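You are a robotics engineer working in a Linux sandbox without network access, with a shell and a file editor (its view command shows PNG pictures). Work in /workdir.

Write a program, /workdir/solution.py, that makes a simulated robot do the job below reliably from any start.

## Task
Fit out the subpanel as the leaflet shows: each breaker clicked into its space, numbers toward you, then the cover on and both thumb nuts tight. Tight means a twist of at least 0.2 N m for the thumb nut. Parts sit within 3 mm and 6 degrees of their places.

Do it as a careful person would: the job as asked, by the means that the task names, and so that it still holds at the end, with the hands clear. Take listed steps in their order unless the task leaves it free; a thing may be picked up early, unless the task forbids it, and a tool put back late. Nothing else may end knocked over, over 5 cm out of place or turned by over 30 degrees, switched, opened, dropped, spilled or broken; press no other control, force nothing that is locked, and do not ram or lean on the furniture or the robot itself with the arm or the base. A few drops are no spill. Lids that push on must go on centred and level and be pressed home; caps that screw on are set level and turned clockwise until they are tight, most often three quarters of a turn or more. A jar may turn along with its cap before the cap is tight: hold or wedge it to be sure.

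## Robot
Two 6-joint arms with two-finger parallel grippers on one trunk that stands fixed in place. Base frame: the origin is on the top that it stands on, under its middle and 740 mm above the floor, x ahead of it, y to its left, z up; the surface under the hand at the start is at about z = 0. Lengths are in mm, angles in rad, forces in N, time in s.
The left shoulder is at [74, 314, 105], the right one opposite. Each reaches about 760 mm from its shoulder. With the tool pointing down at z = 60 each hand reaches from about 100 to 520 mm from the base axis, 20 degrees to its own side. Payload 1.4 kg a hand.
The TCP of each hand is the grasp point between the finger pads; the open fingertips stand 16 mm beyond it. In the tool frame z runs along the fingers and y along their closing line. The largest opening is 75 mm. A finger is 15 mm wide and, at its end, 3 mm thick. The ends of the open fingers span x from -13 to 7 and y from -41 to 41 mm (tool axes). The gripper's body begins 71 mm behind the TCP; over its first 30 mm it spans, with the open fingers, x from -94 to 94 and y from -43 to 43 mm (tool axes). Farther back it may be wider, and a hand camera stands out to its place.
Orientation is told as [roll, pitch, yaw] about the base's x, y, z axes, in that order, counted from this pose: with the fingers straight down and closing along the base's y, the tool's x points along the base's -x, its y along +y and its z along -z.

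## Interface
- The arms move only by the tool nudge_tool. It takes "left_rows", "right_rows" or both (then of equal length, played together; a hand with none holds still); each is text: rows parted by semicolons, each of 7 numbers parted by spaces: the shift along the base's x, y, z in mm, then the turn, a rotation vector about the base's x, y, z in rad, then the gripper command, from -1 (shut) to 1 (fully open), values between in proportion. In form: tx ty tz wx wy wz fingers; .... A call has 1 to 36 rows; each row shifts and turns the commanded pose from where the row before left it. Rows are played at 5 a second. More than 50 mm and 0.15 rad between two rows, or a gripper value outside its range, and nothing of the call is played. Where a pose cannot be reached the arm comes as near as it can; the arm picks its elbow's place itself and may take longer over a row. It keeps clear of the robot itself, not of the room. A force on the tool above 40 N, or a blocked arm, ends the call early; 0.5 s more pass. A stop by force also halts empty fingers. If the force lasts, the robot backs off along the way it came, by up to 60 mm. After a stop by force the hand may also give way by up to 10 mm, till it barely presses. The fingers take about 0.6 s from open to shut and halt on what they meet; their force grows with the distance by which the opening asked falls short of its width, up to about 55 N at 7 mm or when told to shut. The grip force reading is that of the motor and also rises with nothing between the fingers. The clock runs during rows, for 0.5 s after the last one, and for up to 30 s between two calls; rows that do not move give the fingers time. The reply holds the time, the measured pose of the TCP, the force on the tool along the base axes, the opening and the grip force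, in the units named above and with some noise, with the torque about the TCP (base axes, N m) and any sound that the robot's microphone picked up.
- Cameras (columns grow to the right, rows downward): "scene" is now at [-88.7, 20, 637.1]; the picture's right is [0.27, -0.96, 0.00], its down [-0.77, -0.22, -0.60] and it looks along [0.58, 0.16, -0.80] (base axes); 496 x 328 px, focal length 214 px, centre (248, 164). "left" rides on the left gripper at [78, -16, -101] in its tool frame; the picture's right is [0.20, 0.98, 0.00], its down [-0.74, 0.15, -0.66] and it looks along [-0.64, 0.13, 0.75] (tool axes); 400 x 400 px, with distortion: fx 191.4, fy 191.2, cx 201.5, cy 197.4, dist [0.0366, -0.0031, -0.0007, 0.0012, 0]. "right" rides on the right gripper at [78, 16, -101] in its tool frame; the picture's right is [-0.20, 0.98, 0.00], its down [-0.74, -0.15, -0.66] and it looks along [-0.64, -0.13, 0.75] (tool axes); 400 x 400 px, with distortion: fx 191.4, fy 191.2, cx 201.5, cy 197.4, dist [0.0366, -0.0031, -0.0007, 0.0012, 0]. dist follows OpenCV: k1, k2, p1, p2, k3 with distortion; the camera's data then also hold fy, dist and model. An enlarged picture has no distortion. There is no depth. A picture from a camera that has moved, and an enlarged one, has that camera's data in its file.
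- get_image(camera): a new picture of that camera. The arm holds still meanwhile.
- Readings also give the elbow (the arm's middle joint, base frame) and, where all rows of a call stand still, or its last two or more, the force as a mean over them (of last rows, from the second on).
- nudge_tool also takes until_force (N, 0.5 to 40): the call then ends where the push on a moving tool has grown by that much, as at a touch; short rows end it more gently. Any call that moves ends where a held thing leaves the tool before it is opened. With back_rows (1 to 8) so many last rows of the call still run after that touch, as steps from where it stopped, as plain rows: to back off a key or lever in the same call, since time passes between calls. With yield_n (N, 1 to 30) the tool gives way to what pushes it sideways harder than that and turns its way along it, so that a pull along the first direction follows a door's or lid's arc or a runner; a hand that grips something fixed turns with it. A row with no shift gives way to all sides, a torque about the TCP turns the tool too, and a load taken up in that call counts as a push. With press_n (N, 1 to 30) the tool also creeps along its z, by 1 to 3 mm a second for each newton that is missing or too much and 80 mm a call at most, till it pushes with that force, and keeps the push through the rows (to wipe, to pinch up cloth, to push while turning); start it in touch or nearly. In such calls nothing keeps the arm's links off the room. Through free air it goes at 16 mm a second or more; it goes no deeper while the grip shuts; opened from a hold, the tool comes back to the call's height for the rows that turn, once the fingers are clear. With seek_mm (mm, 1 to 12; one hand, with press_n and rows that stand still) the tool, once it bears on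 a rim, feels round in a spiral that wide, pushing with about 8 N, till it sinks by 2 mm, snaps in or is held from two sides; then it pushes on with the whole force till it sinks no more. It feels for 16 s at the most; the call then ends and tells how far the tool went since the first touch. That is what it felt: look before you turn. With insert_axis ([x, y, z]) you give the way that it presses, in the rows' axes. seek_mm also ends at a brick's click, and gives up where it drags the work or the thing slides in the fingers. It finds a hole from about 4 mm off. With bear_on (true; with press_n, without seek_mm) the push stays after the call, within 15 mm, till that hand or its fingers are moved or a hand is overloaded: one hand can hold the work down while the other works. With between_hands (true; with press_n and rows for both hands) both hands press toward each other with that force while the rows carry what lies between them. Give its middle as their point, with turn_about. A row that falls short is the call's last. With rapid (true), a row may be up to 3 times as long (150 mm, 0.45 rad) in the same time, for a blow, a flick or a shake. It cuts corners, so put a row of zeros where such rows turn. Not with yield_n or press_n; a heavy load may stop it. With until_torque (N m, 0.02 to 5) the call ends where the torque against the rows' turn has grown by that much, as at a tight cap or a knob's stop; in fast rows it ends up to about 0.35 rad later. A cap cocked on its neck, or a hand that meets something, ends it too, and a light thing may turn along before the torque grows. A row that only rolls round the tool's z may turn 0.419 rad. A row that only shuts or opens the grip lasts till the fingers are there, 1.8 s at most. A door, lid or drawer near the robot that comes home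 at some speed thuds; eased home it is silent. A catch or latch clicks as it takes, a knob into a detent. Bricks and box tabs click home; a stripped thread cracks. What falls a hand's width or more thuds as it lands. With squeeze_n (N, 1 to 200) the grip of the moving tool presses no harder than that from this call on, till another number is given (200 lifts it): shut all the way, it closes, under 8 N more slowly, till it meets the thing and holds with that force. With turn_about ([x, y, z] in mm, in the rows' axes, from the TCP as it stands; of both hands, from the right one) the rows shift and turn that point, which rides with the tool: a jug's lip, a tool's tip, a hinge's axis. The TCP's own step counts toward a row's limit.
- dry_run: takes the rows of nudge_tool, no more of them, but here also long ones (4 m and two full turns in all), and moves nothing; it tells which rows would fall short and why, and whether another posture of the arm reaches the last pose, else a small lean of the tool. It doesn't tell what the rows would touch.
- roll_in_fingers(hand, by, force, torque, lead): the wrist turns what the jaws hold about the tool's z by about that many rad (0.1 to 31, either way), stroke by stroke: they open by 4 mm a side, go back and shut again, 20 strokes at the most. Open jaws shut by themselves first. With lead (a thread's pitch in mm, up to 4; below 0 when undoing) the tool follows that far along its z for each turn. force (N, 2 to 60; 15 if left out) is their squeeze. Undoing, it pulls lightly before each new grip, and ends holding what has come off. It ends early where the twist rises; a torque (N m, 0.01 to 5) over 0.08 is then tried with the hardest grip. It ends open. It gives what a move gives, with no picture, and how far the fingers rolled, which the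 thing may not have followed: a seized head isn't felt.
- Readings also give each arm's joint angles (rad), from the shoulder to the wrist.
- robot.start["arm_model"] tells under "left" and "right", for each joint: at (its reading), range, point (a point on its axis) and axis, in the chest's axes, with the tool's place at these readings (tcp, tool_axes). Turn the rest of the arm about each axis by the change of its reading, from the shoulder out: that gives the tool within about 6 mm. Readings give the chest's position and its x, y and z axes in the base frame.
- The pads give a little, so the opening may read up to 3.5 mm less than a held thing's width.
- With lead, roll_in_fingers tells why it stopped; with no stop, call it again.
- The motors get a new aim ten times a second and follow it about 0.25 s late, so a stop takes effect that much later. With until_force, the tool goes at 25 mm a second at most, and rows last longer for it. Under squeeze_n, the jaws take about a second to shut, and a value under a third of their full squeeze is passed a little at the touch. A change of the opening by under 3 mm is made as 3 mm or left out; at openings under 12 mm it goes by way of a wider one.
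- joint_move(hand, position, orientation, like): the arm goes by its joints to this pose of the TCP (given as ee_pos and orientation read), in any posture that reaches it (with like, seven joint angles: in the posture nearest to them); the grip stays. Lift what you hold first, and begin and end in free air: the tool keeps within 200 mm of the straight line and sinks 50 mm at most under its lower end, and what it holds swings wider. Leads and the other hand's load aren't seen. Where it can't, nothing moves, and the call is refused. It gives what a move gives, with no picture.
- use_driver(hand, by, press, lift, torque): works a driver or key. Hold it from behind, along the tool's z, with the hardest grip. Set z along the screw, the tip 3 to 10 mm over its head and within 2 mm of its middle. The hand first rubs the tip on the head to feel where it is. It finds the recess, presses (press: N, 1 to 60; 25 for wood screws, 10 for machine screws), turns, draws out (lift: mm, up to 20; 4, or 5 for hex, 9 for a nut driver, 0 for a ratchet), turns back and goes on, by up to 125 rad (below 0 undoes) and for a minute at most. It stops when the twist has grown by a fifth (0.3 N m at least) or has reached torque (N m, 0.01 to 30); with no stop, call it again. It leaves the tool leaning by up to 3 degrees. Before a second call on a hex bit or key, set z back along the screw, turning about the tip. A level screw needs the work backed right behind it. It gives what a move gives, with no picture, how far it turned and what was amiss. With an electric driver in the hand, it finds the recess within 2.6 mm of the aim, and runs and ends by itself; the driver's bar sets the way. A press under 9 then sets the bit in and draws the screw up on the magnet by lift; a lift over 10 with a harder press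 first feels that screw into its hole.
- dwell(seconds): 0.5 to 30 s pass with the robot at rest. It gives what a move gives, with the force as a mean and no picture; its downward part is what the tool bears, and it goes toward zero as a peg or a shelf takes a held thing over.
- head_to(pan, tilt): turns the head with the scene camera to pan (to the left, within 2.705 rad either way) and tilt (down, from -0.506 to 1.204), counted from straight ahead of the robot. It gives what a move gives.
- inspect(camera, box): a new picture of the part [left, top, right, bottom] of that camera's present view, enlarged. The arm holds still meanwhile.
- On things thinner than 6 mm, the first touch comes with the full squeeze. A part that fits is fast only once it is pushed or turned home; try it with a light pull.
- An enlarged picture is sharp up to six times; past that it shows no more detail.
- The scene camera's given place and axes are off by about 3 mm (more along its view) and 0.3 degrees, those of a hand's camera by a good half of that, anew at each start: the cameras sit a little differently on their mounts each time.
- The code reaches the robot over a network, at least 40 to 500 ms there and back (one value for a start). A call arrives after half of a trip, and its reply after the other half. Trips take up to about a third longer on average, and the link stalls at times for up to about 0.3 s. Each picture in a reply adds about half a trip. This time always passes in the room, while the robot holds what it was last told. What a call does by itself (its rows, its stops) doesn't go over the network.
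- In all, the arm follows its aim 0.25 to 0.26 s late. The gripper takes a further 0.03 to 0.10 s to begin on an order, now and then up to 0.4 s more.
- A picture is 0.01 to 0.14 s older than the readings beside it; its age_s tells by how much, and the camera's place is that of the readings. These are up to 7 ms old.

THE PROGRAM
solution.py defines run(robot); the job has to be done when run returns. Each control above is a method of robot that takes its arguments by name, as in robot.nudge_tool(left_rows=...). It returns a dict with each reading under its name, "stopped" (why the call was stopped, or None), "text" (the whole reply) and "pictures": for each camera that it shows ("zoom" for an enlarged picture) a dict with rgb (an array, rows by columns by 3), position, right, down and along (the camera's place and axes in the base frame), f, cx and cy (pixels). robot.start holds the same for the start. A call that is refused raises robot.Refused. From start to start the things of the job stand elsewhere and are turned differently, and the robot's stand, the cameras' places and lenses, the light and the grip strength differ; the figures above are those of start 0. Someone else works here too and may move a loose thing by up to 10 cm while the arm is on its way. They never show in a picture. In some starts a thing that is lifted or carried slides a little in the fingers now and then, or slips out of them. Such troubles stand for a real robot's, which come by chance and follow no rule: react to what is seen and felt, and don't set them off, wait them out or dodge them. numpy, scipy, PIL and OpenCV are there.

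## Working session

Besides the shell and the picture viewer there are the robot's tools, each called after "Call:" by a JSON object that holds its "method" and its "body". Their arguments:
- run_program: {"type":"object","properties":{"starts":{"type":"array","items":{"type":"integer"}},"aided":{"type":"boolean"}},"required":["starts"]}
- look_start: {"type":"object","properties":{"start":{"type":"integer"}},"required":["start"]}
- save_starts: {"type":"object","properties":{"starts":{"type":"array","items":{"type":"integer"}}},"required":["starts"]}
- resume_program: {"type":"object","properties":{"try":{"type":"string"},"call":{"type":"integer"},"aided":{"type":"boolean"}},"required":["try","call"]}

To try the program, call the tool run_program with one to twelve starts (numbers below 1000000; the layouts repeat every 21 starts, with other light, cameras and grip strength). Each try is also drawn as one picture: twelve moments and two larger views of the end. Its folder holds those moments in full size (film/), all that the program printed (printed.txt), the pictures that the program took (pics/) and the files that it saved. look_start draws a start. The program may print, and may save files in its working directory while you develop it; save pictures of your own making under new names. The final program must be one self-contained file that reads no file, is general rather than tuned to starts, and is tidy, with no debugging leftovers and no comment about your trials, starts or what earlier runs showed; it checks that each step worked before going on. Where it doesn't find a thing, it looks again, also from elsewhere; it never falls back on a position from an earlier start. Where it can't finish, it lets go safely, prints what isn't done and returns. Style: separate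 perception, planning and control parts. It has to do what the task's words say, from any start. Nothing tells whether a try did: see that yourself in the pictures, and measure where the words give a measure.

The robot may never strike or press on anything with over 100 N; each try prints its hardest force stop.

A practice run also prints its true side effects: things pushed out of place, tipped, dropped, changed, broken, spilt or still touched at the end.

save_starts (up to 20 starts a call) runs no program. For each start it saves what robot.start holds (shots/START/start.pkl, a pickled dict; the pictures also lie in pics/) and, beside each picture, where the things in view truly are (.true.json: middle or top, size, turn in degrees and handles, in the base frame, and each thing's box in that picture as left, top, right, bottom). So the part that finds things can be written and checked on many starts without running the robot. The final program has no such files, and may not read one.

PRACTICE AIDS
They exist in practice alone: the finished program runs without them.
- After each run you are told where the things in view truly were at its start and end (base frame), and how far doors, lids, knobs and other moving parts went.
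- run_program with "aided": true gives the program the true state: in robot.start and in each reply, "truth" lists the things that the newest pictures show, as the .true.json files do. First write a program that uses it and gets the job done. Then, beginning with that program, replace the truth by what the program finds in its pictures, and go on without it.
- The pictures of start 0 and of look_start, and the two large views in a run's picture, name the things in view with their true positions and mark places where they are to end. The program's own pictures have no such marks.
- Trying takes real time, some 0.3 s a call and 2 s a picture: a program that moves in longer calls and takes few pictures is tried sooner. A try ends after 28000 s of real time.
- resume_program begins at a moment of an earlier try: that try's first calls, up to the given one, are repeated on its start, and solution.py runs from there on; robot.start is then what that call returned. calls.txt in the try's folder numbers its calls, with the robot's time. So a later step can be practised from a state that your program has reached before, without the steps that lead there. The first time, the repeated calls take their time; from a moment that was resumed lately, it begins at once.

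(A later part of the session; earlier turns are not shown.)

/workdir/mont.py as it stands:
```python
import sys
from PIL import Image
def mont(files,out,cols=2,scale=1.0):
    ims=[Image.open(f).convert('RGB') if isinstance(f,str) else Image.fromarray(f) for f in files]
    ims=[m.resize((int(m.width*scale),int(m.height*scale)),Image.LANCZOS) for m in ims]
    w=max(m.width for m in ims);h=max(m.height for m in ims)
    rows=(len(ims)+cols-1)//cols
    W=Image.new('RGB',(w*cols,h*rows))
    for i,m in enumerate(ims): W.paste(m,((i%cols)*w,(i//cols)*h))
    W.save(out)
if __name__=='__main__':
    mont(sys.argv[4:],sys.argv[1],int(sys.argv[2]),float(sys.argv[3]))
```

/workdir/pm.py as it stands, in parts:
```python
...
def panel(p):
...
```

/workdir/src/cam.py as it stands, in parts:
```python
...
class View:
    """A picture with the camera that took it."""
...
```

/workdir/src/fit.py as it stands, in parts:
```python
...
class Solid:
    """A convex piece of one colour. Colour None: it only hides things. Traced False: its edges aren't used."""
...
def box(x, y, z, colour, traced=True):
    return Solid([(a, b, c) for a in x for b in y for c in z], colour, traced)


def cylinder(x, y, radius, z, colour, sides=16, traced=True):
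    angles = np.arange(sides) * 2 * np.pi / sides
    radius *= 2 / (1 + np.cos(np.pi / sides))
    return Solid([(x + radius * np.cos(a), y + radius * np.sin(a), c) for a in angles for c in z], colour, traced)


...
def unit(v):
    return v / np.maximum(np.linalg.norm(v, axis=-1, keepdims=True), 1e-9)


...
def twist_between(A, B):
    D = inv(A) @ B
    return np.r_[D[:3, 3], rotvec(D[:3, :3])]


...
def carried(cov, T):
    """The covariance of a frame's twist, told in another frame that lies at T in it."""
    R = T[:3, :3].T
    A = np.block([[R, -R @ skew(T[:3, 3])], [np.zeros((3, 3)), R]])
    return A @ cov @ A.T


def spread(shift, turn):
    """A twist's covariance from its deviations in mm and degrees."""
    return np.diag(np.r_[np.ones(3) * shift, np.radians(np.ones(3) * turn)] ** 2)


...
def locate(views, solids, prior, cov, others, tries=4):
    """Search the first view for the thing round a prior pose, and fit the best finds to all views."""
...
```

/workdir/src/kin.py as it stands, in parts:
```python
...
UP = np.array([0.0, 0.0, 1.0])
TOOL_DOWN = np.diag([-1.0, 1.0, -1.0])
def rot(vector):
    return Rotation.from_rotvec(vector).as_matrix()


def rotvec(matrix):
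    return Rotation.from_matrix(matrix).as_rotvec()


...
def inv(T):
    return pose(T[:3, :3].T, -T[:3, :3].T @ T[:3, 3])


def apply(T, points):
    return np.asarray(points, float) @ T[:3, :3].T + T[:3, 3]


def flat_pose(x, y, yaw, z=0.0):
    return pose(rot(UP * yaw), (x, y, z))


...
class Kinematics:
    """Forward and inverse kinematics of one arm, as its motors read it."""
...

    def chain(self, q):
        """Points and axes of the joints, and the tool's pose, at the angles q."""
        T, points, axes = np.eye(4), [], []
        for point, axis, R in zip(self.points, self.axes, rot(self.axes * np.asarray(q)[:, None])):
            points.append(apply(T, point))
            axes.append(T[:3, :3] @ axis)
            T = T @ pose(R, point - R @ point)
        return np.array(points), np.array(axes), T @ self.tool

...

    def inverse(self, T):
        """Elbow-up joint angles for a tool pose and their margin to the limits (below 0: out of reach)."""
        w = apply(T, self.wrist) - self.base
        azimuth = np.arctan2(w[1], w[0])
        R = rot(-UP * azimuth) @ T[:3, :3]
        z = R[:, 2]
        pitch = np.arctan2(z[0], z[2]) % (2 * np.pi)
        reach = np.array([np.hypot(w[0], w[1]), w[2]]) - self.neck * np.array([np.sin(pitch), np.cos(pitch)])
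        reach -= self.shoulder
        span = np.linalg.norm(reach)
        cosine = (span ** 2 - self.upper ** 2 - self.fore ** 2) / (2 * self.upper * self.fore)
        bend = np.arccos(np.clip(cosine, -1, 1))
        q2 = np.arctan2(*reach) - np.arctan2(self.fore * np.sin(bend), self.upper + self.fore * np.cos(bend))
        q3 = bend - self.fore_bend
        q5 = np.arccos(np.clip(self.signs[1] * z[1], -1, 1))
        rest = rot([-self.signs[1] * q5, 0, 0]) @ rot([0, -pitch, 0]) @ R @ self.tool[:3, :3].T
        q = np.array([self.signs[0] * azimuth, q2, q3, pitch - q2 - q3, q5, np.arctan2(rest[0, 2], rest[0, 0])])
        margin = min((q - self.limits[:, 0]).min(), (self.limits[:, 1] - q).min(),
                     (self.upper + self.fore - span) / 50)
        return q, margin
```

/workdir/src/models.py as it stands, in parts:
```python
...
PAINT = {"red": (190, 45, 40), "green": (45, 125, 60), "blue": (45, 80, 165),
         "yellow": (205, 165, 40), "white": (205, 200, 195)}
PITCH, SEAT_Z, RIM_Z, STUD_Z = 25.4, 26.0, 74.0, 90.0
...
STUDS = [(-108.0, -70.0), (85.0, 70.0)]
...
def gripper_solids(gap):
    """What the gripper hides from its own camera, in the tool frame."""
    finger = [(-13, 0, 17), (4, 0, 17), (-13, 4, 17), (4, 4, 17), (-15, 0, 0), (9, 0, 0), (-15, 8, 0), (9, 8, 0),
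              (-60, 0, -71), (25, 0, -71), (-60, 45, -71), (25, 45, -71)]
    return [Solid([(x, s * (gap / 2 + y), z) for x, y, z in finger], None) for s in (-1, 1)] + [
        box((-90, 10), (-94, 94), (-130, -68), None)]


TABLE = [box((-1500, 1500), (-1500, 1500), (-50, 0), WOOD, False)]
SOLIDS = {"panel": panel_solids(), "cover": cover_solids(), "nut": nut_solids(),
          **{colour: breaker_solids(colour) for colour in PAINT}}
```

```bash
cd /workdir
python3 - <<'EOF'
s=open('/workdir/src/kin.py').read()
a=s.index('    def chain(self, q):'); b=s.index('    def inverse(self, T):')
s=s[:a]+'''    def links(self, q):
        """How far each link has been carried from its place at zero angles, for one or many sets of angles."""
        q = np.asarray(q, float)
        R = rot((self.axes * q[..., None]).reshape(-1, 3)).reshape(*q.shape, 3, 3)
        T = np.zeros((*q.shape, 4, 4))
        T[..., :3, :3], T[..., 3, 3] = R, 1
        T[..., :3, 3] = self.points - (R @ self.points[..., None])[..., 0]
        for j in range(1, 6):
            T[..., j, :, :] = T[..., j - 1, :, :] @ T[..., j, :, :]
        return T

    def chain(self, q):
        """Points and axes of the joints, and the tool's pose, at the angles q."""
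        T = self.links(q)
        points = (T[:, :3, :3] @ self.points[..., None])[..., 0] + T[:, :3, 3]
        return points, (T[:, :3, :3] @ self.axes[..., None])[..., 0], T[5] @ self.tool

    def forward(self, q):
        return self.links(q)[..., 5, :, :] @ self.tool

    def jacobian(self, q, point=None):
        """Shift of a point of the tool (mm, the TCP if none is given) and turn of the tool per joint angle."""
        points, axes, T = self.chain(q)
        return np.c_[np.cross(axes, (T[:3, 3] if point is None else point) - points), axes].T

'''+s[b:]
s=s.replace('''        margin = min((q - self.limits[:, 0]).min(), (self.limits[:, 1] - q).min(),
                     (self.upper + self.fore - span) / 50)
        return q, margin
''','''        return q, min(self.margin(q), (self.upper + self.fore - span) / 30)

    def margin(self, q):
        return min((q - self.limits[:, 0]).min(), (self.limits[:, 1] - q).min())
''')
open('/workdir/src/kin.py','w').write(s)
EOF
cat > src/arm.py <<'EOF'
FULL_GAP = 75.0


class Arm:
    """One arm: where its tool truly is, and moves that allow for the friction in its joints."""

    DRAG = np.array([5, 18, 14, 11, 9, 9]) * 1e-3
    PLAY = np.array([2.7, 0, 0, 0, 1.7, 0]) * 1e-3
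    STIFFNESS = np.array([80, 80, 80, 10, 10, 10]) * 1e3

    def __init__(self, robot, side):
        self.robot, self.side = robot, side
        self.kin = Kinematics(robot.start["arm_model"][side], np.array(robot.start["chest position"], float))
        self.errors = np.zeros(12)
        self.errors_cov = np.diag([0.008, 0.012, 0.012, 0.045, 0.03, 0.045, 8, 8, 5, 3, 3, 2]) ** 2
        self.q, self.heard = None, ""
        self.read(robot.start)
        self.command, self.opening = self.motor.copy(), self.gap
        self.drag = np.array([self.DRAG, self.DRAG])
        self.camera = inv(self.reading) @ View(robot.start["pictures"][side]).T

    def read(self, reply):
        self.reply, side = reply, self.side
        turn = Rotation.from_euler("xyz", reply[side + "_orientation"]).as_matrix()
        self.reading = pose(turn @ TOOL_DOWN, reply[side + "_ee_pos"])
        angles = np.array(reply[side + "_joint angles"])[Kinematics.JOINTS]
        self.motor = np.clip(self.kin.inverse(self.reading)[0], angles - 0.001, angles + 0.001)
        self.q = self.motor if self.q is None else np.clip(self.q, self.motor - self.PLAY, self.motor + self.PLAY)
        self.gap, self.force = reply[side + "_finger_gap"], np.array(reply[side + "_contact_force"])
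        self.heard += " ".join(str(value) for key, value in reply.items() if "sound" in key)

    def pose(self, q=None, errors=None):
        """The tool's true pose at these link angles, as far as the pictures have taught it."""
        e = self.errors if errors is None else errors
        return pose(None, e[6:9]) @ self.kin.forward((self.q if q is None else q) + e[:6]) @ pose(None, e[9:])

    def solve(self, T):
        """The link angles that truly give this tool pose, and their margin to the arm's limits."""
        e = self.errors
        q, margin = self.kin.inverse(pose(None, -e[6:9]) @ T @ pose(None, -e[9:]))
        q = q - e[:6]
        return q, min(margin, self.kin.margin(q), (q[2] + self.kin.fore_bend - 0.1) / 3)

    def learn(self, tool, cov):
        """Take in that the tool is truly at this pose, known with this covariance."""
        here = self.pose()
        steps = np.diag([1e-4] * 6 + [0.1] * 6)
        H = np.stack([twist_between(here, self.pose(errors=self.errors + d)) / d.sum() for d in steps], 1)
        S = H @ self.errors_cov @ H.T + cov + spread(0.8, 0.25)
        gain = self.errors_cov @ H.T @ np.linalg.inv(S)
        self.errors = self.errors + gain @ twist_between(here, tool)
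        self.errors_cov = self.errors_cov - gain @ S @ gain.T

    def doubt(self):
        """The covariance of the tool's pose."""
        here = self.pose()
        steps = np.diag([1e-4] * 6 + [0.1] * 6)
        H = np.stack([twist_between(here, self.pose(errors=self.errors + d)) / d.sum() for d in steps], 1)
        return H @ self.errors_cov @ H.T + spread(1.5, 0.4)

    def send(self, commands, **options):
        """Play commanded joint angles, one set a row."""
        grip = np.clip(2 * self.opening / FULL_GAP - 1, -1, 1)
        for first in range(0, len(commands), 36):
            rows, last = [], self.kin.forward(self.command)
            for q in commands[first:first + 36]:
                T = self.kin.forward(q)
                step = np.r_[T[:3, 3] - last[:3, 3], rotvec(T[:3, :3] @ last[:3, :3].T), grip]
                rows.append(" ".join("%.5f" % value for value in step))
                last, self.command = T, q
            self.read(self.robot.nudge_tool(**{self.side + "_rows": ";".join(rows)}, **options))
            if self.reply["stopped"] or any("out of reach" in key for key in self.reply):
                self.command = self.motor.copy()
                return False
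        return True

    def lead(self, way):
        return (self.PLAY + np.where(way > 0, self.drag[0], self.drag[1])) * np.sign(way)

    def follow(self, path, speed=30.0, rest=1, **options):
        """Go through link angles at about so many mm a row, leading each joint by its friction."""
        commands, lead, at = [], self.command - self.q, self.q
        for goal in path:
            lead = np.where(np.abs(goal - at) > 0.0015, self.lead(goal - at), lead)
            start = commands[-1] if commands else self.command
            end = np.clip(goal + lead, self.kin.limits[:, 0] + 0.004, self.kin.limits[:, 1] - 0.004)
            T = self.kin.forward(np.linspace(start, end, 9))
            shift = np.linalg.norm(np.diff(T[:, :3, 3], axis=0), axis=1).max() * 8
            turn = max(np.linalg.norm(rotvec(a[:3, :3] @ b[:3, :3].T)) for a, b in zip(T, T[1:])) * 8
            count = int(max(shift / speed, turn / min(0.12, speed / 120), np.abs(end - start).max() / 0.15)) + 1
            commands += list(np.linspace(start, end, count + 1)[1:])
            at, self.q = goal, goal
        return self.send(commands + commands[-1:] * rest, **options)

    def settle(self, T, point=(0, 0, 0), tolerance=0.6, tries=6):
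        """Bring a point of the tool (tool frame) to where the pose T has it. Gives what is left of the error."""
        scale = np.array([1, 1, 0.5, 60, 60, 60])
        for attempt in range(tries + 1):
            here = self.pose()
            error = np.r_[apply(T, point) - apply(here, point), rotvec(T[:3, :3] @ here[:3, :3].T)]
            if np.linalg.norm(error * scale) < tolerance or attempt == tries:
                return error
            J = self.kin.jacobian(self.q + self.errors[:6], apply(here, point) - self.errors[6:9]) * scale[:, None]
            step = self.best_step(J, error * scale)
            if not step.any():
                return error
            goal, before = self.q + step, self.q
            if not self.follow([goal], rest=2):
                return error
            for j in np.flatnonzero(step):
                way = int(step[j] < 0)
                short = (goal[j] - self.q[j]) * np.sign(step[j])
                stuck = abs(self.q[j] - before[j]) < 0.001
                self.drag[way, j] = np.clip(self.drag[way, j] + (0.8 if stuck else 0.5) * short,
                                            0.2 * self.DRAG[j], 2.5 * self.DRAG[j])

    @staticmethod
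    def best_step(J, error):
        """The joint step that mends an error with the fewest joints, since each one that moves adds its own jerk."""
        jerk = np.linalg.norm(J, axis=0) * 0.0015
        best, least = np.zeros(6), error @ error
        for mask in range(1, 64):
            used = [j for j in range(6) if mask >> j & 1]
            step = np.zeros(6)
            step[used] = np.linalg.lstsq(J[:, used], error, rcond=None)[0]
            cost = np.sum((J @ step - error) ** 2) + np.sum(jerk[used] ** 2)
            if cost < least and np.abs(step[used]).min() > 0.0016:
                best, least = step, cost
        return best

    def line(self, T, start=None, spacing=8.0):
        """Link angles along the straight way to a tool pose, or None where that leaves the arm's reach."""
        start = self.pose() if start is None else start
        shift, turn = T[:3, 3] - start[:3, 3], rotvec(T[:3, :3] @ start[:3, :3].T)
        count = int(max(np.linalg.norm(shift) / spacing, np.linalg.norm(turn) / 0.08)) + 1
        solved = [self.solve(pose(rot(turn * s) @ start[:3, :3], start[:3, 3] + shift * s))
                  for s in np.arange(1, count + 1) / count]
        return [q for q, _ in solved] if min(margin for _, margin in solved) > 0 else None

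    def open_to(self, gap, rows=3, **options):
        self.opening = gap
        self.send([self.command] * rows, **options)

    def view(self, box=None):
        """A picture from the hand's camera, placed where the tool truly is."""
        if box is None:
            view = View(self.robot.get_image(camera=self.side)["pictures"][self.side])
        else:
            view = View(self.robot.inspect(camera=self.side, box=[int(v) for v in box])["pictures"]["zoom"])
        view.T = self.pose() @ self.camera
        return view
EOF
cat > src/plan.py <<'EOF'
def leaflet_hull():
    return Solid([(x, y, z) for x in (-211, 211) for y, z in ((-98, 0), (98, 0), (30, 267), (44, 267))], None)


def breaker_hulls(colour):
    w = 24.8 if colour == "green" else 12.2
    return [box((-w, w), (-38, 38), (0, 47), None), box((-w, w), (-22, 22), (47, 71), None)]


HULLS = {"panel": [box((-155, 155), (-107, 107), (0, 18), None), box((-135, 135), (-95, 95), (18, 77), None)]
         + [box((x - 4, x + 4), (y - 4, y + 4), (77, 91), None) for x, y in STUDS],
         "cover": [box((-135, 135), (-95, 95), (0, 3), None), box((-106, 106), (-27, 27), (3, 21), None)],
         "nut": [cylinder(0, 0, 13, (0, 16), None, 8)], "leaflet": [leaflet_hull()],
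         **{colour: breaker_hulls(colour) for colour in PAINT}}


def load_balls(kind):
    """Balls (x, y, z, radius) that stand for a carried thing, in its own frame."""
    if kind == "cover":
        return np.array([(x, y, 1.5, 1.5) for x in np.linspace(-135, 135, 12) for y in np.linspace(-95, 95, 9)])
    if kind == "nut":
        return np.array([(x, y, 5, 5) for x in (-7, 7) for y in (-7, 7)])
    w = 19 if kind == "green" else 6
    return np.array([(x, y, z, 6) for x in (-w, 0, w) for y in (-33, -11, 11, 33) for z in (6, 23, 40)])


def hand_balls(gap, camera):
    """Balls (x, y, z, radius) that cover the gripper and its camera, in the tool frame."""
    finger = [(3, 2, 14, 2.5), (-5, 2, 14, 2.5), (3, 3, 5, 4), (-9, 3, 5, 4), (0, 5, -8, 7), (-13, 5, -8, 7),
              (-3, 9, -24, 10), (-22, 9, -24, 10), (-10, 15, -42, 15), (-36, 15, -42, 15),
              (-18, 22, -60, 20), (-52, 22, -60, 20)]
    balls = [(x, s * (gap / 2 + y), z, r) for x, y, z, r in finger for s in (-1, 1)]
    balls += [(x, y, -88, 19) for x in (-76, -44, -14) for y in np.linspace(-1, 1, 7) * (45 + gap * 0.43)]
    balls += [(-44, 0, z, 36) for z in (-115, -145)]
    balls += [(*(camera + [6, 0, -8]), 22), (*(camera * 0.55 + [-10, 0, -58]), 14)]
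    return np.array(balls, float)


class Planner:
    """Clearances and free ways for one arm among the things on the table."""

    def __init__(self, arm, things):
        self.arm, self.things = arm, things
        p = arm.kin.points
        wrist = apply(arm.kin.tool, arm.kin.wrist)
        self.arm_balls = [(1, np.array([(*(p[1] + (p[2] - p[1]) * s), 42) for s in (0.4, 0.6, 0.8, 1)])),
                          (2, np.array([(*(p[2] + (p[3] - p[2]) * s), 38) for s in (0.2, 0.4, 0.6, 0.8, 1)])),
                          (3, np.array([(*wrist, 42), (*(wrist + (p[4] - wrist) * 1.4), 36)]))]
        self.fixed = [(box((-75, 45), (-60, 60), (0, 25), None), np.eye(4)),
                      (box((-65, 15), (-35, 35), (0, 700), None), np.eye(4))]
        for y in (-1, 1):
            foot = pose(None, np.abs(arm.kin.base) * [1, y, 1])
            self.fixed += [(box((-45, 45), (-105, 105), (0, 22), None), foot), (cylinder(0, 0, 55, (0, 150), None, 8), foot)]

    def obstacles(self, ignore=()):
        """The planes of all convex obstacles in the base frame, and where each obstacle's planes begin."""
        solids = self.fixed + [(hull, thing.T) for thing in self.things if thing not in ignore for hull in HULLS[thing.kind]]
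        planes = [solid.planes @ inv(T) for solid, T in solids]
        return np.concatenate(planes), np.cumsum([0] + [len(p) for p in planes[:-1]])

    def clearance(self, path, gap, obstacles, load=None, tips=True):
        """For each set of link angles, the least distance from the arm, hand and load to anything."""
        arm, q = self.arm, np.atleast_2d(path)
        links, tool = pose(None, arm.errors[6:9]) @ arm.kin.links(q + arm.errors[:6]), arm.pose(q)
        hand = hand_balls(gap, arm.camera[:3, 3])
        groups = [(tool, hand if tips else hand[hand[:, 2] < -15])] + [(links[:, j], b) for j, b in self.arm_balls[1:]]
        if load is not None:
            groups.append((tool @ load[1], load_balls(load[0])))
        centres = np.concatenate([b[:, :3] @ T[:, :3, :3].transpose(0, 2, 1) + T[:, None, :3, 3] for T, b in groups], 1)
        radii = np.concatenate([b[:, 3] for _, b in groups])
        planes, starts = obstacles
        apart = np.maximum.reduceat(centres @ planes[:, :3].T + planes[:, 3], starts, axis=2).min(2)
        return (np.minimum(apart, centres[..., 2]) - radii).min(1)

    def reach(self, T, most=1.3):
        """Link angles for the tool pose, leaning outward as little as its reach demands."""
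        out = unit((T[:3, 3] - self.arm.kin.base) * [1, 1, 0])
        for lean in np.arange(0, most + 0.01, 0.04):
            q, margin = self.arm.solve(pose(rot(np.cross(out, UP) * lean) @ T[:3, :3], T[:3, 3]))
            if margin > 0.04:
                return q
        return None

    def route(self, start, goal, gap, load=None, ignore=(), room=22.0):
        """Link angles to pass through from start to goal, keeping room round the arm. None: no way found."""
        obstacles, limits = self.obstacles(ignore), self.arm.kin.limits
        ends = np.array([start, goal])
        at_ends = self.clearance(ends, gap, obstacles, load)
        lever = np.array([400, 450, 350, 240, 200, 120])

        def free(a, b):
            path = np.linspace(a, b, int(np.linalg.norm((b - a) * lever) / 14) + 2)
            away = np.linalg.norm((path[:, None] - ends) * lever, axis=2)
            needed = np.minimum(room, (at_ends - 1 + 0.12 * away).min(1))
            return (self.clearance(path, gap, obstacles, load) >= needed).all()

        def lifted(q):
            T = self.arm.pose(q)
            inward = unit((self.arm.kin.base - T[:3, 3]) * [1, 1, 0])
            found = [self.reach(pose(None, UP * up + inward * back) @ T)
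                     for back in (0, 70, 140) for up in (40, 90, 150, 220)]
            return [q] + [v for v in found if v is not None and free(q, v)]

        def length(path):
            return np.linalg.norm(np.diff(path, axis=0) * lever, axis=1).sum()

        if free(start, goal):
            return [goal]
        firsts, lasts = lifted(start), lifted(goal)
        for a, b in sorted(((a, b) for a in firsts for b in lasts), key=lambda v: length([start, *v, goal])):
            if free(a, b):
                return [v for v in (a, b) if v is not start and v is not goal] + [goal]
        random, ways = np.random.default_rng(0), []
        for _ in range(150):
            via = start + (goal - start) * random.uniform() + random.normal(size=6) * [0.3, 0.4, 0.4, 0.4, 0.3, 0.3]
            via = np.clip(via - [0, 0.3, 0, 0, 0, 0], limits[:, 0] + 0.1, limits[:, 1] - 0.1)
            if self.arm.solve(self.arm.pose(via))[1] > 0.05:
                a = next((v for v in firsts if free(v, via)), None)
                b = None if a is None else next((v for v in lasts if free(via, v)), None)
                if b is not None:
                    ways.append([v for v in (a, via, b) if v is not start and v is not goal] + [goal])
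            if len(ways) > 3:
                break
        return min(ways, key=lambda way: length([start] + way), default=None)
EOF
cat > build.sh <<'EOF'
#!/bin/bash
cd /workdir; cat src/kin.py src/cam.py src/fit.py src/models.py src/arm.py src/plan.py "$@" > solution.py; python3 -c "import solution"
EOF
chmod +x build.sh
cat > exp0.py <<'EOF'
import pickle
np.set_printoptions(precision=1,suppress=True,linewidth=160)
class Thing:
    def __init__(s,kind,T): s.kind,s.T=kind,T
def things_of(robot):
    names={'kitchen subpanel':'panel','panel cover':'cover','thumb nut':'nut','subpanel leaflet':'leaflet'}
    return [Thing(names.get(t['name'],t['name'].split()[0]),flat_pose(*t['centre'][:2],np.radians(t['yaw']))) for t in robot.start['truth']]
def gripT(side,lean,z,y=0.):
    return pose(rot([0,lean*side,0])@np.diag([side,-side,-1.]),(0,y,z))
def dg(t): return np.r_[t[:3],np.degrees(t[3:])]
EOF
cat > exp.py <<'EOF'
def run(robot):
    things=things_of(robot); panel=things[0]
    arm=Arm(robot,'left'); pl=Planner(arm,things)
    def goto(T,load=None,ignore=()):
        q=pl.reach(T); way=pl.route(arm.q,q,arm.gap,load,ignore); print('route',len(way),arm.follow(way))
    def seen(v,thing,cov,extra=()):
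        tool=arm.pose(); F=gripper_solids(arm.gap)
        return locate([v],SOLIDS[thing.kind],thing.T,cov+carried(arm.doubt(),inv(tool)@thing.T),lambda T:[(TABLE,T),(F,tool)]+list(extra))
    def calib(extra=()):
        v=arm.view(); f=seen(v,panel,spread(.1,.01),extra); tool=panel.T@inv(f.T)@arm.pose()
        print('calib %.2f'%f.support,dg(twist_between(arm.pose(),tool))); arm.learn(tool,carried(f.cov,inv(f.T)@arm.pose()))
    for x,l in ((-30,.3),(60,0)):
        goto(panel.T@pose(None,(x,0,0))@gripT(1,l,135)); calib()
    # stiffness: press on the table
    arm.open_to(0)
    for yaw in (0,1.3):
        T=flat_pose(330,400,yaw)@pose(TOOL_DOWN,(0,0,30)); goto(T); print('settle',dg(arm.settle(T)))
        for d in range(10,50,5):
            arm.follow(arm.line(pose(None,(0,0,-d))@T,pose(None,(0,0,5-d))@T),rest=2)
            tau=arm.kin.jacobian(arm.motor).T@np.r_[arm.force,np.array(arm.reply['left_torque'])*1000]/1000
            print(d,arm.pose()[:3,3],'F',arm.force,'T',arm.reply['left_torque'],'lag',(arm.motor-arm.command)*1000,'tau',np.round(tau*100),arm.reply['stopped'])
            if arm.reply['stopped'] or arm.force[2]>28: break
        arm.follow(arm.line(T))
    arm.open_to(62)
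    rng=np.random.default_rng(0); T0=panel.T@pose(None,(30,0,0))@gripT(1,0.1,125); goto(T0)
    for i in range(10):
        T=pose(None,rng.uniform(-4,4,3))@T0; t=arm.reply['time_s']; e=arm.settle(T); print('settle',dg(e),'%.1f s'%(arm.reply['time_s']-t))
    print(arm.drag*1000)
    b=[t for t in things if t.kind=='red'][1]
    G=gripT(1,0.1,58)
    goto(pose(None,(0,0,45))@b.T@G); v=arm.view((100,0,320,220)); f=seen(v,b,spread([3,3,.3],[.1,.1,3])); print('breaker %.2f'%f.support,dg(twist_between(b.T,f.T))); b.T=f.T
    print(dg(arm.settle(pose(None,(0,0,30))@b.T@G,tolerance=1)))
    arm.follow(arm.line(b.T@G),speed=10); print(dg(arm.settle(b.T@G,tolerance=1,tries=2)))
    arm.open_to(0,5); print(arm.reply['text']); arm.view()
    H=inv(arm.pose())@b.T
    arm.follow(arm.line(pose(None,(0,0,40))@arm.pose()),speed=10)
    v=arm.view((100,60,300,260)); tool=arm.pose(); F=gripper_solids(arm.gap)
    f=locate([v],SOLIDS['red'],tool@H,spread(2,2),lambda T:[(TABLE,np.eye(4)),(F,tool)]); print('inhand %.2f'%f.support,dg(twist_between(tool@H,f.T)),np.sqrt(np.diag(f.cov))*[1,1,1,57,57,57]); H=inv(tool)@f.T
    slot=pose(None,(-1.5*PITCH,0,SEAT_Z))
    goto(panel.T@pose(None,(0,0,25+45))@slot@inv(H),('red',H),[b]); arm.view()
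    pickle.dump((arm.errors,H),open('state.pkl','wb'))
    def measure():
        nonlocal H
        v=arm.view((70,0,330,260)); tool=arm.pose()
        f=seen(v,panel,spread(.1,.01),[(SOLIDS['red'],tool@H)])
        g=locate([v],SOLIDS['red'],tool@H,spread(.7,.7),lambda T:[(SOLIDS['panel'],f.T),(F,tool)])
        print('  panel %.2f'%f.support,dg(twist_between(panel.T,f.T)),'held %.2f'%g.support,dg(twist_between(tool@H,g.T)),'rel',dg(twist_between(f.T@slot,tool@H)),[(t['name'],t['centre'],t['tilt']) for t in arm.reply.get('truth',[]) if t['name']=='red breaker' and t['centre'][2]>40])
        return f.T
    P=panel.T
    arm.follow(arm.line(P@pose(None,(0,0,24))@slot@inv(H)),speed=15)
    for i in range(3):
        P=measure(); print(dg(arm.settle(P@pose(None,(0,0,21))@slot@inv(H),H[:3,3])))
    P=measure()
    for z in range(18,-32,-3):
        arm.follow([arm.solve(P@pose(None,(0,0,z))@slot@inv(H))[0]] if z>14 else [arm.solve(P@pose(None,(0,0,z))@slot@inv(H))[0]],rest=1)
        print(z,dg(twist_between(P@slot,arm.pose()@H)),arm.force,arm.reply['stopped'],[l for l in arm.reply['text'].split('\n') if 'ound' in l or 'lick' in l])
        if z in (6,-6,-30): measure()
        if arm.reply['stopped']: break
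    print(arm.reply['text'])
    arm.follow([arm.q],rest=2); arm.open_to(60); arm.follow(arm.line(pose(None,(0,0,20))@arm.pose())); arm.view()
EOF
./build.sh exp0.py exp.py
```

```text
(no output)
```

Call:
{"method": "run_program", "body": {"starts": [0], "aided": true}}

```text
start 0: the program ran to its end; ended at 150 s after 115 calls; force stops 0; side effects: none; picture: runs/008_start0/film.png
truly, at the start (base frame, mm): kitchen subpanel middle [411.0, 128.0, 45.0], turned -140.0 degrees; panel cover middle [769.0, 305.0, 11.0], turned -136.0 degrees; green double breaker middle [140.0, -14.0, 36.0], turned -157.0 degrees; red breaker middle [570.0, 318.0, 36.0], turned -173.0 degrees; blue breaker middle [118.0, -198.0, 36.0], turned -153.0 degrees; white breaker middle [466.0, 418.0, 36.0], turned -154.0 degrees; red breaker middle [243.0, 4.0, 36.0], turned -139.0 degrees; yellow breaker middle [668.0, 547.0, 36.0], turned -106.0 degrees; blue breaker middle [568.0, 510.0, 36.0], turned -159.0 degrees; thumb nut middle [274.0, -66.0, 8.0], turned -143.0 degrees; thumb nut middle [167.0, -100.0, 8.0], turned -165.0 degrees; subpanel leaflet middle [551.0, -157.0, 133.0], turned -123.0 degrees
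truly, at the end (base frame, mm): kitchen subpanel middle [411.0, 128.0, 45.0], turned -140.0 degrees; panel cover middle [769.0, 305.0, 11.0], turned -136.0 degrees; green double breaker middle [140.0, -14.0, 36.0], turned -157.0 degrees; red breaker middle [570.0, 318.0, 36.0], turned -173.0 degrees; blue breaker middle [118.0, -198.0, 36.0], turned -153.0 degrees; white breaker middle [466.0, 418.0, 36.0], turned -154.0 degrees; red breaker middle [441.0, 153.0, 62.0], turned -140.0 degrees; thumb nut middle [274.0, -66.0, 8.0], turned -143.0 degrees; thumb nut middle [167.0, -100.0, 8.0], turned -165.0 degrees; subpanel leaflet middle [551.0, -157.0, 133.0], turned -123.0 degrees
1 -0.1]
  panel 0.78 [-0.1 -0.7  0.3 -0.2 -0.3  0.1] held 0.71 [-0.2 -0.  -0.1 -0.   0.2  0. ] rel [ 0.  -0.4 21.5 -0.4  0.2  0.1] [('red breaker', [440.0, 152.0, 85.0], 1)]
18 [-1.4  1.9 17.4  0.5  0.3 -0.1] [ 5.9 -2.7  0.2] None []
15 [ 0.1 -0.3 13.4  0.   0.   0. ] [ 7.5 -2.3  1. ] None []
12 [-2.2  3.4 12.8  0.7  0.5  0.1] [ 6.1 -2.   0.4] None []
9 [-1.6  2.4  8.5  0.4  0.3  0. ] [ 6.4 -2.9  1.3] None []
6 [-1.6  2.5  6.3  0.5  0.3 -0.3] [ 7.4 -2.   1.2] None []
  panel 0.78 [-0.6 -0.2 -0.  -0.1 -0.1 -0.1] held 0.61 [-0.1  0.1 -0.1  0.1  0.1  0. ] rel [-1.2  1.9  6.5  0.4  0.1 -0.1] [('red breaker', [442.0, 152.0, 70.0], 0)]
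3 [-1.1  1.9  3.3  0.4  0.2 -0.1] [ 7.4 -3.   1.7] None []
0 [-1.   1.6 -0.1  0.4  0.2  0.1] [ 7.3 -2.7  0.5] None []
-3 [-1.   1.5 -0.6  0.5  0.3 -0.1] [ 6.5 -2.2  1.3] None []
-6 [-0.7  1.4 -1.4  0.6  0.1 -0.1] [ 4.1 -0.9  8.4] None []
  panel 0.78 [-0.2 -0.1 -0.8 -0.1 -0.  -0.1] held 0.64 [0.1 0.2 0.1 0.1 0.  0.1] rel [-0.7  0.6 -0.4  0.5 -0.1  0.2] [('red breaker', [441.0, 152.0, 63.0], 0)]
-9 [-0.6  1.5 -1.8  0.6  0.3  0. ] [ 4.5 -1.7 12. ] None []
-12 [-0.6  1.6 -1.7  0.7  0.4  0.1] [ 3.7 -1.2 12.4] None []
-15 [-1.   1.3 -2.   0.9  0.4 -0.1] [ 4.2 -1.3 14.4] None []
-18 [-0.5  1.8 -2.   1.1  0.5 -0.2] [ 3.3 -0.7 13.8] None []
-21 [-1.1  2.4 -2.4  1.4  0.9  0.1] [ 3.9 -0.6 15.8] None []
-24 [-1.1  2.3 -2.6  1.3  0.9 -0.1] [ 4.7 -0.5 17.5] None []
-27 [-1.4  2.1 -3.   1.5  1.3  0.2] [ 8.1 -3.1 20.5] None []
-30 [-1.8  2.1 -2.7  1.7  1.2  0.2] [ 7.3 -3.3 20. ] None []
  panel 0.76 [-0.  -0.  -1.3 -0.1 -0.3  0.1] held 0.65 [ 0.3 -0.3  0.2 -0.4  0.1 -0.1] rel [-1.8  1.4 -1.1  1.6  1.3  0.2] [('red breaker', [441.0, 153.0, 62.0], 0)]
time_s: 145.2
left_ee_pos: [439.1, 156.1, 86.9]
left_orientation: [0.024, -0.072, 0.656]
left_contact_force: [7.3, -3.3, 20.0]
left_torque: [1.18, 1.47, 0.0]
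left_finger_gap: 43.4
left_grasp_force: 55.2
left_joint angles: [0.304, 0.618, 0.0, 1.154, 1.349, 1.642, 0.96]
left_elbow: [225.0, 248.2, 319.9]
right_ee_pos: [305.3, -294.6, 127.3]
right_orientation: [0.012, 0.002, -0.002]
right_contact_force: [0.2, -0.6, 0.4]
right_torque: [0.01, 0.01, -0.03]
right_finger_gap: 75.0
right_grasp_force: 0.0
right_joint angles: [0.012, 0.066, 0.0, 1.747, 1.328, 1.559, 0.014]
right_elbow: [98.1, -300.1, 368.2]
left joints allow a turn about the tool's z of: [3.142, -1.047]
chest position: [-0.1, 0.1, 105.1]
chest axes: [[1.0, 0.0, 0.0002], [0.0, 1.0, 0.0001], [-0.0002, -0.0001, 1.0]]
head pan, tilt: [0.274, 0.927]
```

```bash
cd /workdir; grep -v -E '^(right_|chest|head|left_|time_s|left joints)' runs/008_start0/printed.txt | head -58 | cut -c1-200; python3 mont.py pics/m2.png 4 1 $(ls runs/008_start0/pics/*_{left,zoom}.png | sort | sed -n '5,8p;11,14p')
```

```text
route 2 True
calib 0.77 [-0.2 -3.7 -3.2  2.6 -0.9 -3.4]
route 1 True
calib 0.78 [-0.8 -0.4  2.1 -0.  -0.7 -0.3]
route 3 True
settle [ 0.3  0.   1.1  0.1  0.1 -0.1]
10 [329.1 400.3  19.5] F [ 0.7 -1.1  1.2] T [-0.04, 0.04, 0.0] lag [  2.2 -17.7  -8.7  10.4 -11.3  -7.8] tau [ 36. -29. -28.   3. -22.   5.] None
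15 [329.5 399.9  15.5] F [-0.4  0.7  4.1] T [-0.04, 0.02, -0.01] lag [ -5.8 -17.6 -12.9  15.3 -10.2  -6.5] tau [ -22. -103.  -64.   29.   16.   -4.] None
20 [329.4 399.9  15.2] F [0.9 0.9 7.9] T [-0.06, 0.02, 0.01] lag [ -6.1 -24.2 -24.   33.8 -10.2  -5.5] tau [ -16. -214. -175.   19.   17.   -3.] None
25 [329.4 399.9  15. ] F [ 1.9  0.6 12. ] T [-0.08, 0.04, -0.02] lag [ -6.1 -31.8 -34.4  51.9 -10.2  -4.5] tau [   4. -328. -275.   23.   12.   -5.] None
30 [329.1 399.9  14.6] F [ 3.6  0.4 15.5] T [-0.04, 0.04, -0.03] lag [ -5.  -39.5 -43.9  70.   -8.1  -2.3] tau [  27. -435. -391.    4.   10.   -5.] None
35 [329.4 399.8  14.5] F [ 3.  0. 18.] T [-0.07, 0.03, 0.05] lag [ -0.1 -48.  -53.5  87.4   0.1   9.1] tau [  24. -495. -412.   33.   10.    4.] None
40 [329.  400.5  14.4] F [ 3.5 -0.5 22.2] T [0.0, 0.04, -0.01] lag [  9.1 -61.7 -57.4 100.1  16.7   9.9] tau [  48. -609. -501.   44.   12.    1.] None
45 [328.7 400.4  14. ] F [ 3.7 -0.8 24.9] T [-0.04, 0.03, 0.02] lag [  9.1 -71.8 -64.  116.2  16.7  10.7] tau [  55. -680. -553.   55.    6.    6.] None
route 2 True
settle [ 0.  -0.3 -0.5 -0.1  0.  -0. ]
10 [328.8 399.6  19.1] F [ 0.2 -0.7  1.2] T [0.0, 0.06, 0.05] lag [  4.5 -16.7  -8.4  11.4  11.1  11.9] tau [ 16. -25. -13.  14. -13.   7.] None
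15 [328.5 399.7  14.7] F [-0.8 -0.1  2.8] T [0.03, 0.01, 0.04] lag [  3.3 -17.8  -9.1  13.6   9.8  12.1] tau [ -9. -66. -26.  30.  -2.   0.] None
20 [328.9 400.1  14.6] F [0.1 0.4 7.1] T [0.09, 0.04, 0.04] lag [  1.5 -24.2 -22.3  32.9   9.   11.9] tau [ -14. -188. -142.   24.   -8.    3.] None
25 [328.8 399.5  14.2] F [ 1.2  2.8 11.8] T [0.15, -0.04, 0.09] lag [ -7.5 -33.6 -29.9  48.7   8.5   8.1] tau [ -73. -338. -309.  -15.    7.    9.] None
30 [329.3 399.7  14.1] F [-0.6  1.5 13.6] T [0.14, -0.01, 0.04] lag [ -7.5 -41.1 -41.9  67.5   8.  -10.4] tau [ -50. -363. -265.   48.   -5.   -2.] None
35 [329.3 399.7  14.1] F [-1.2  1.9 17.7] T [0.2, -0.03, 0.06] lag [ -7.5 -50.  -52.1  86.5   7.4 -10.4] tau [ -68. -471. -333.   70.   -3.   -4.] None
40 [328.9 399.5  13.7] F [ 0.   2.9 22. ] T [0.22, -0.05, 0.06] lag [ -7.5 -59.4 -59.8 104.4   6.9 -10.7] tau [ -83. -599. -467.   50.  -10.   -1.] None
45 [329.  399.4  13.4] F [-0.6  2.7 25.4] T [0.29, -0.07, 0.04] lag [ -7.5 -73.1 -63.5 116.8   5.7 -10.8] tau [ -82. -687. -517.   71.  -14.   -5.] None
route 3 True
settle [-0.   0.2 -0.9 -0.2  0.1 -0.2] 1.2 s
settle [ 0.3  0.   0.2 -0.2 -0.1 -0.3] 7.3 s
settle [ 0.3 -0.2  0.5 -0.1  0.1  0.2] 2.5 s
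settle [ 0.   0.   0.6 -0.2 -0.1 -0.1] 2.5 s
settle [ 0.2  0.1 -0.  -0.3  0.2 -0.2] 2.4 s
settle [-0.1  0.2 -0.7  0.1  0.1 -0.1] 1.2 s
settle [ 0.2 -0.1  0.4 -0.  -0.1 -0.1] 2.5 s
settle [-0.1  0.4  0.1 -0.3  0.4  0. ] 7.4 s
settle [ 0.2  0.1  0.1 -0.5  0.1  0.1] 3.6 s
settle [-0.2  0.3 -0.1  0.1 -0.   0.4] 6.2 s
[[ 3.9 18.4 14.1  9.1  8.4 10.1]
 [ 5.  23.5 19.8 12.8  9.3 11.3]]
route 2 True
breaker 0.69 [-1.   1.3  0.7  0.4  0.  -0.4]
[-0.1  0.1  0.3  0.1  0.1 -0. ]
[ 1.5 -1.3 -6.7  0.2 -0.7 -0.1]
inhand 0.77 [ 2.9  0.2 -0.1  0.5 -0.   0. ] [0.1 0.1 0.3 0.1 0.2 0.2]
route 2 True
  panel 0.76 [ 1.4 -0.1 -0.1 -0.3 -0.2 -0.4] held 0.71 [-0.   0.   0.  -0.   0.1  0. ] rel [-3.7 -1.  18.8 -0.3  0.1  0.3] [('red breaker', [442.0, 155.0, 82.0], 1)]
[-0.5  0.3  1.8 -0.4 -0.4  0.3]
  panel 0.77 [ 0.7 -0.4  0.7 -0.1 -0.2 -0.2] held 0.70 [-0.2 -0.   0.  -0.   0.2  0.1] rel [ 0.6  1.1 18.4 -0.7 -0.  -0.5] [('red breaker', [441.0, 150.0, 81.0], 1)]
[ 0.3 -0.   0.2 -0.4 -0.2 -0.1]
  panel 0.77 [-0.2 -0.9  0.4 -0.2 -0.3  0.1] held 0.72 [-0.2 -0.  -0.1 -0.1  0.2  0. ] rel [ 1.1  0.5 21.  -0.4  0.1 -0.2] [('red breaker', [440.0, 151.0, 84.0], 1)]
[ 0.3 -0.1 -0.4 -0.4 -0.1 -0.1]
  panel 0.78 [-0.1 -0.7  0.3 -0.2 -0.3  0.1] held 0.71 [-0.2 -0.  -0.1 -0.   0.2  0. ] rel [ 0.  -0.4 21.5 -0.4  0.2  0.1] [('red breaker', [440.0, 152.0, 85.0], 1)]
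18 [-1.4  1.9 17.4  0.5  0.3 -0.1] [ 5.9 -2.7  0.2] None []
15 [ 0.1 -0.3 13.4  0.   0.   0. ] [ 7.5 -2.3  1. ] None []
12 [-2.2  3.4 12.8  0.7  0.5  0.1] [ 6.1 -2.   0.4] None []
9 [-1.6  2.4  8.5  0.4  0.3  0. ] [ 6.4 -2.9  1.3] None []
6 [-1.6  2.5  6.3  0.5  0.3 -0.3] [ 7.4 -2.   1.2] None []
  panel 0.78 [-0.6 -0.2 -0.  -0.1 -0.1 -0.1] held 0.61 [-0.1  0.1 -0.1  0.1  0.1  0. ] rel [-1.2  1.9  6.5  0.4  0.1 -0.1] [('red breaker', [442.0, 152.0, 70.0], 0)]
3 [-1.1  1.9  3.3  0.4  0.2 -0.1] [ 7.4 -3.   1.7] None []
0 [-1.   1.6 -0.1  0.4  0.2  0.1] [ 7.3 -2.7  0.5] None []
```

View /workdir/pics/m2.png

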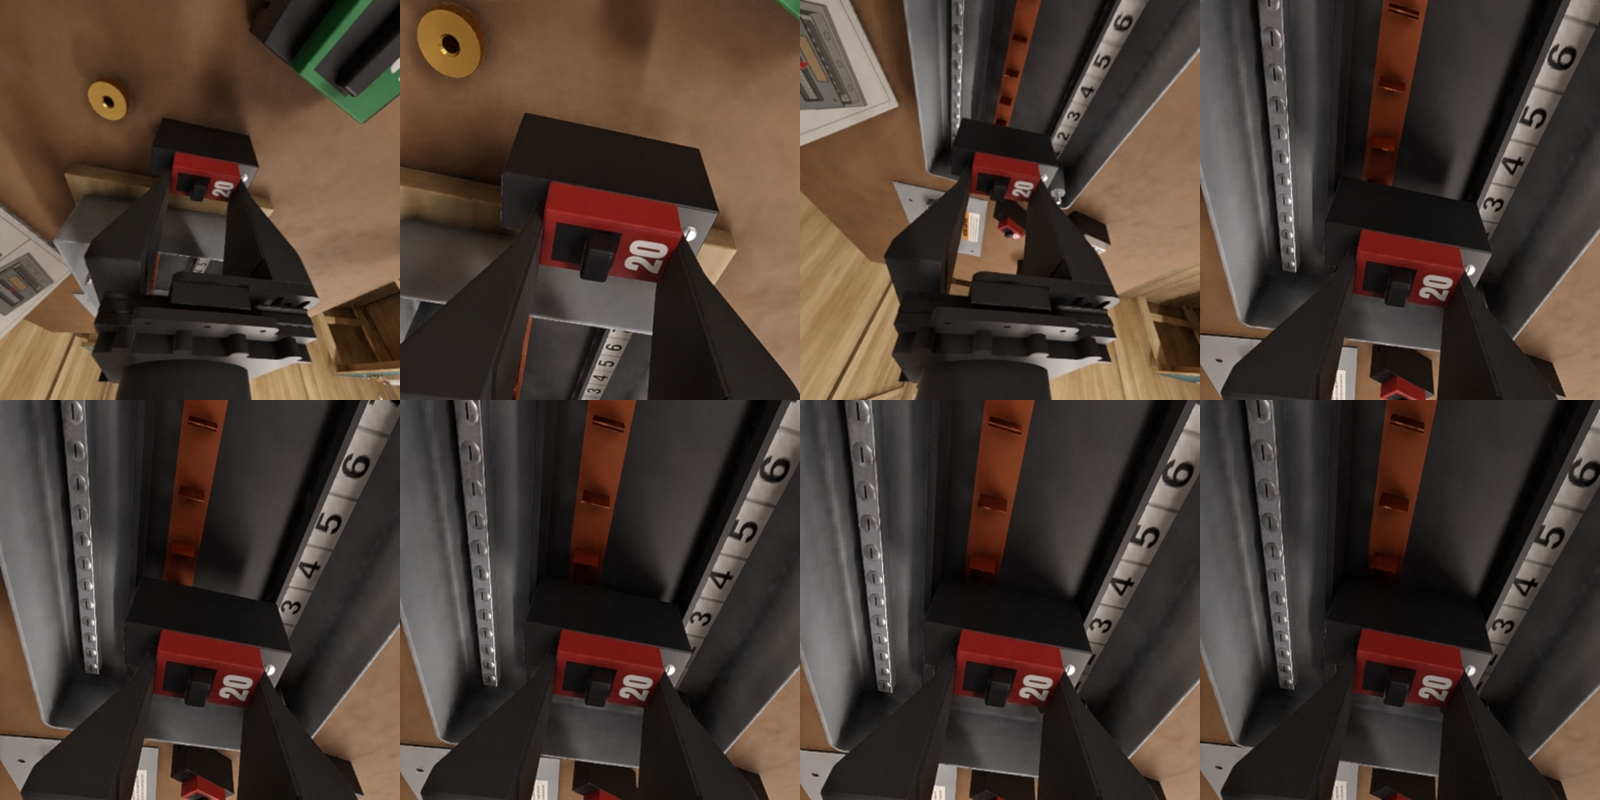

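```bash
cd /workdir
cat > exp.py <<'EOF'
def run(robot):
    for side,s in (('left',1),('right',-1)):
        arm=Arm(robot,side)
        q=arm.q.copy(); q[1:]=[-0.1,1.65,1.3,np.pi/2,0]
        q2=q.copy(); q2[0]=-1.7
        print(arm.follow([q,q2],speed=45), arm.pose()[:3,3],[k for k in arm.reply if not k.startswith(('left_','right_'))][3:-4])
    for pan in (0.45,-0.45):
        robot.head_to(pan=pan,tilt=0.95)
        robot.get_image(camera='scene')
        for x in (0,228):
            for y in (0,151):
                robot.inspect(camera='scene',box=[x,y,x+268,y+177])
EOF
./build.sh exp0.py exp.py
```

```text
(no output)
```

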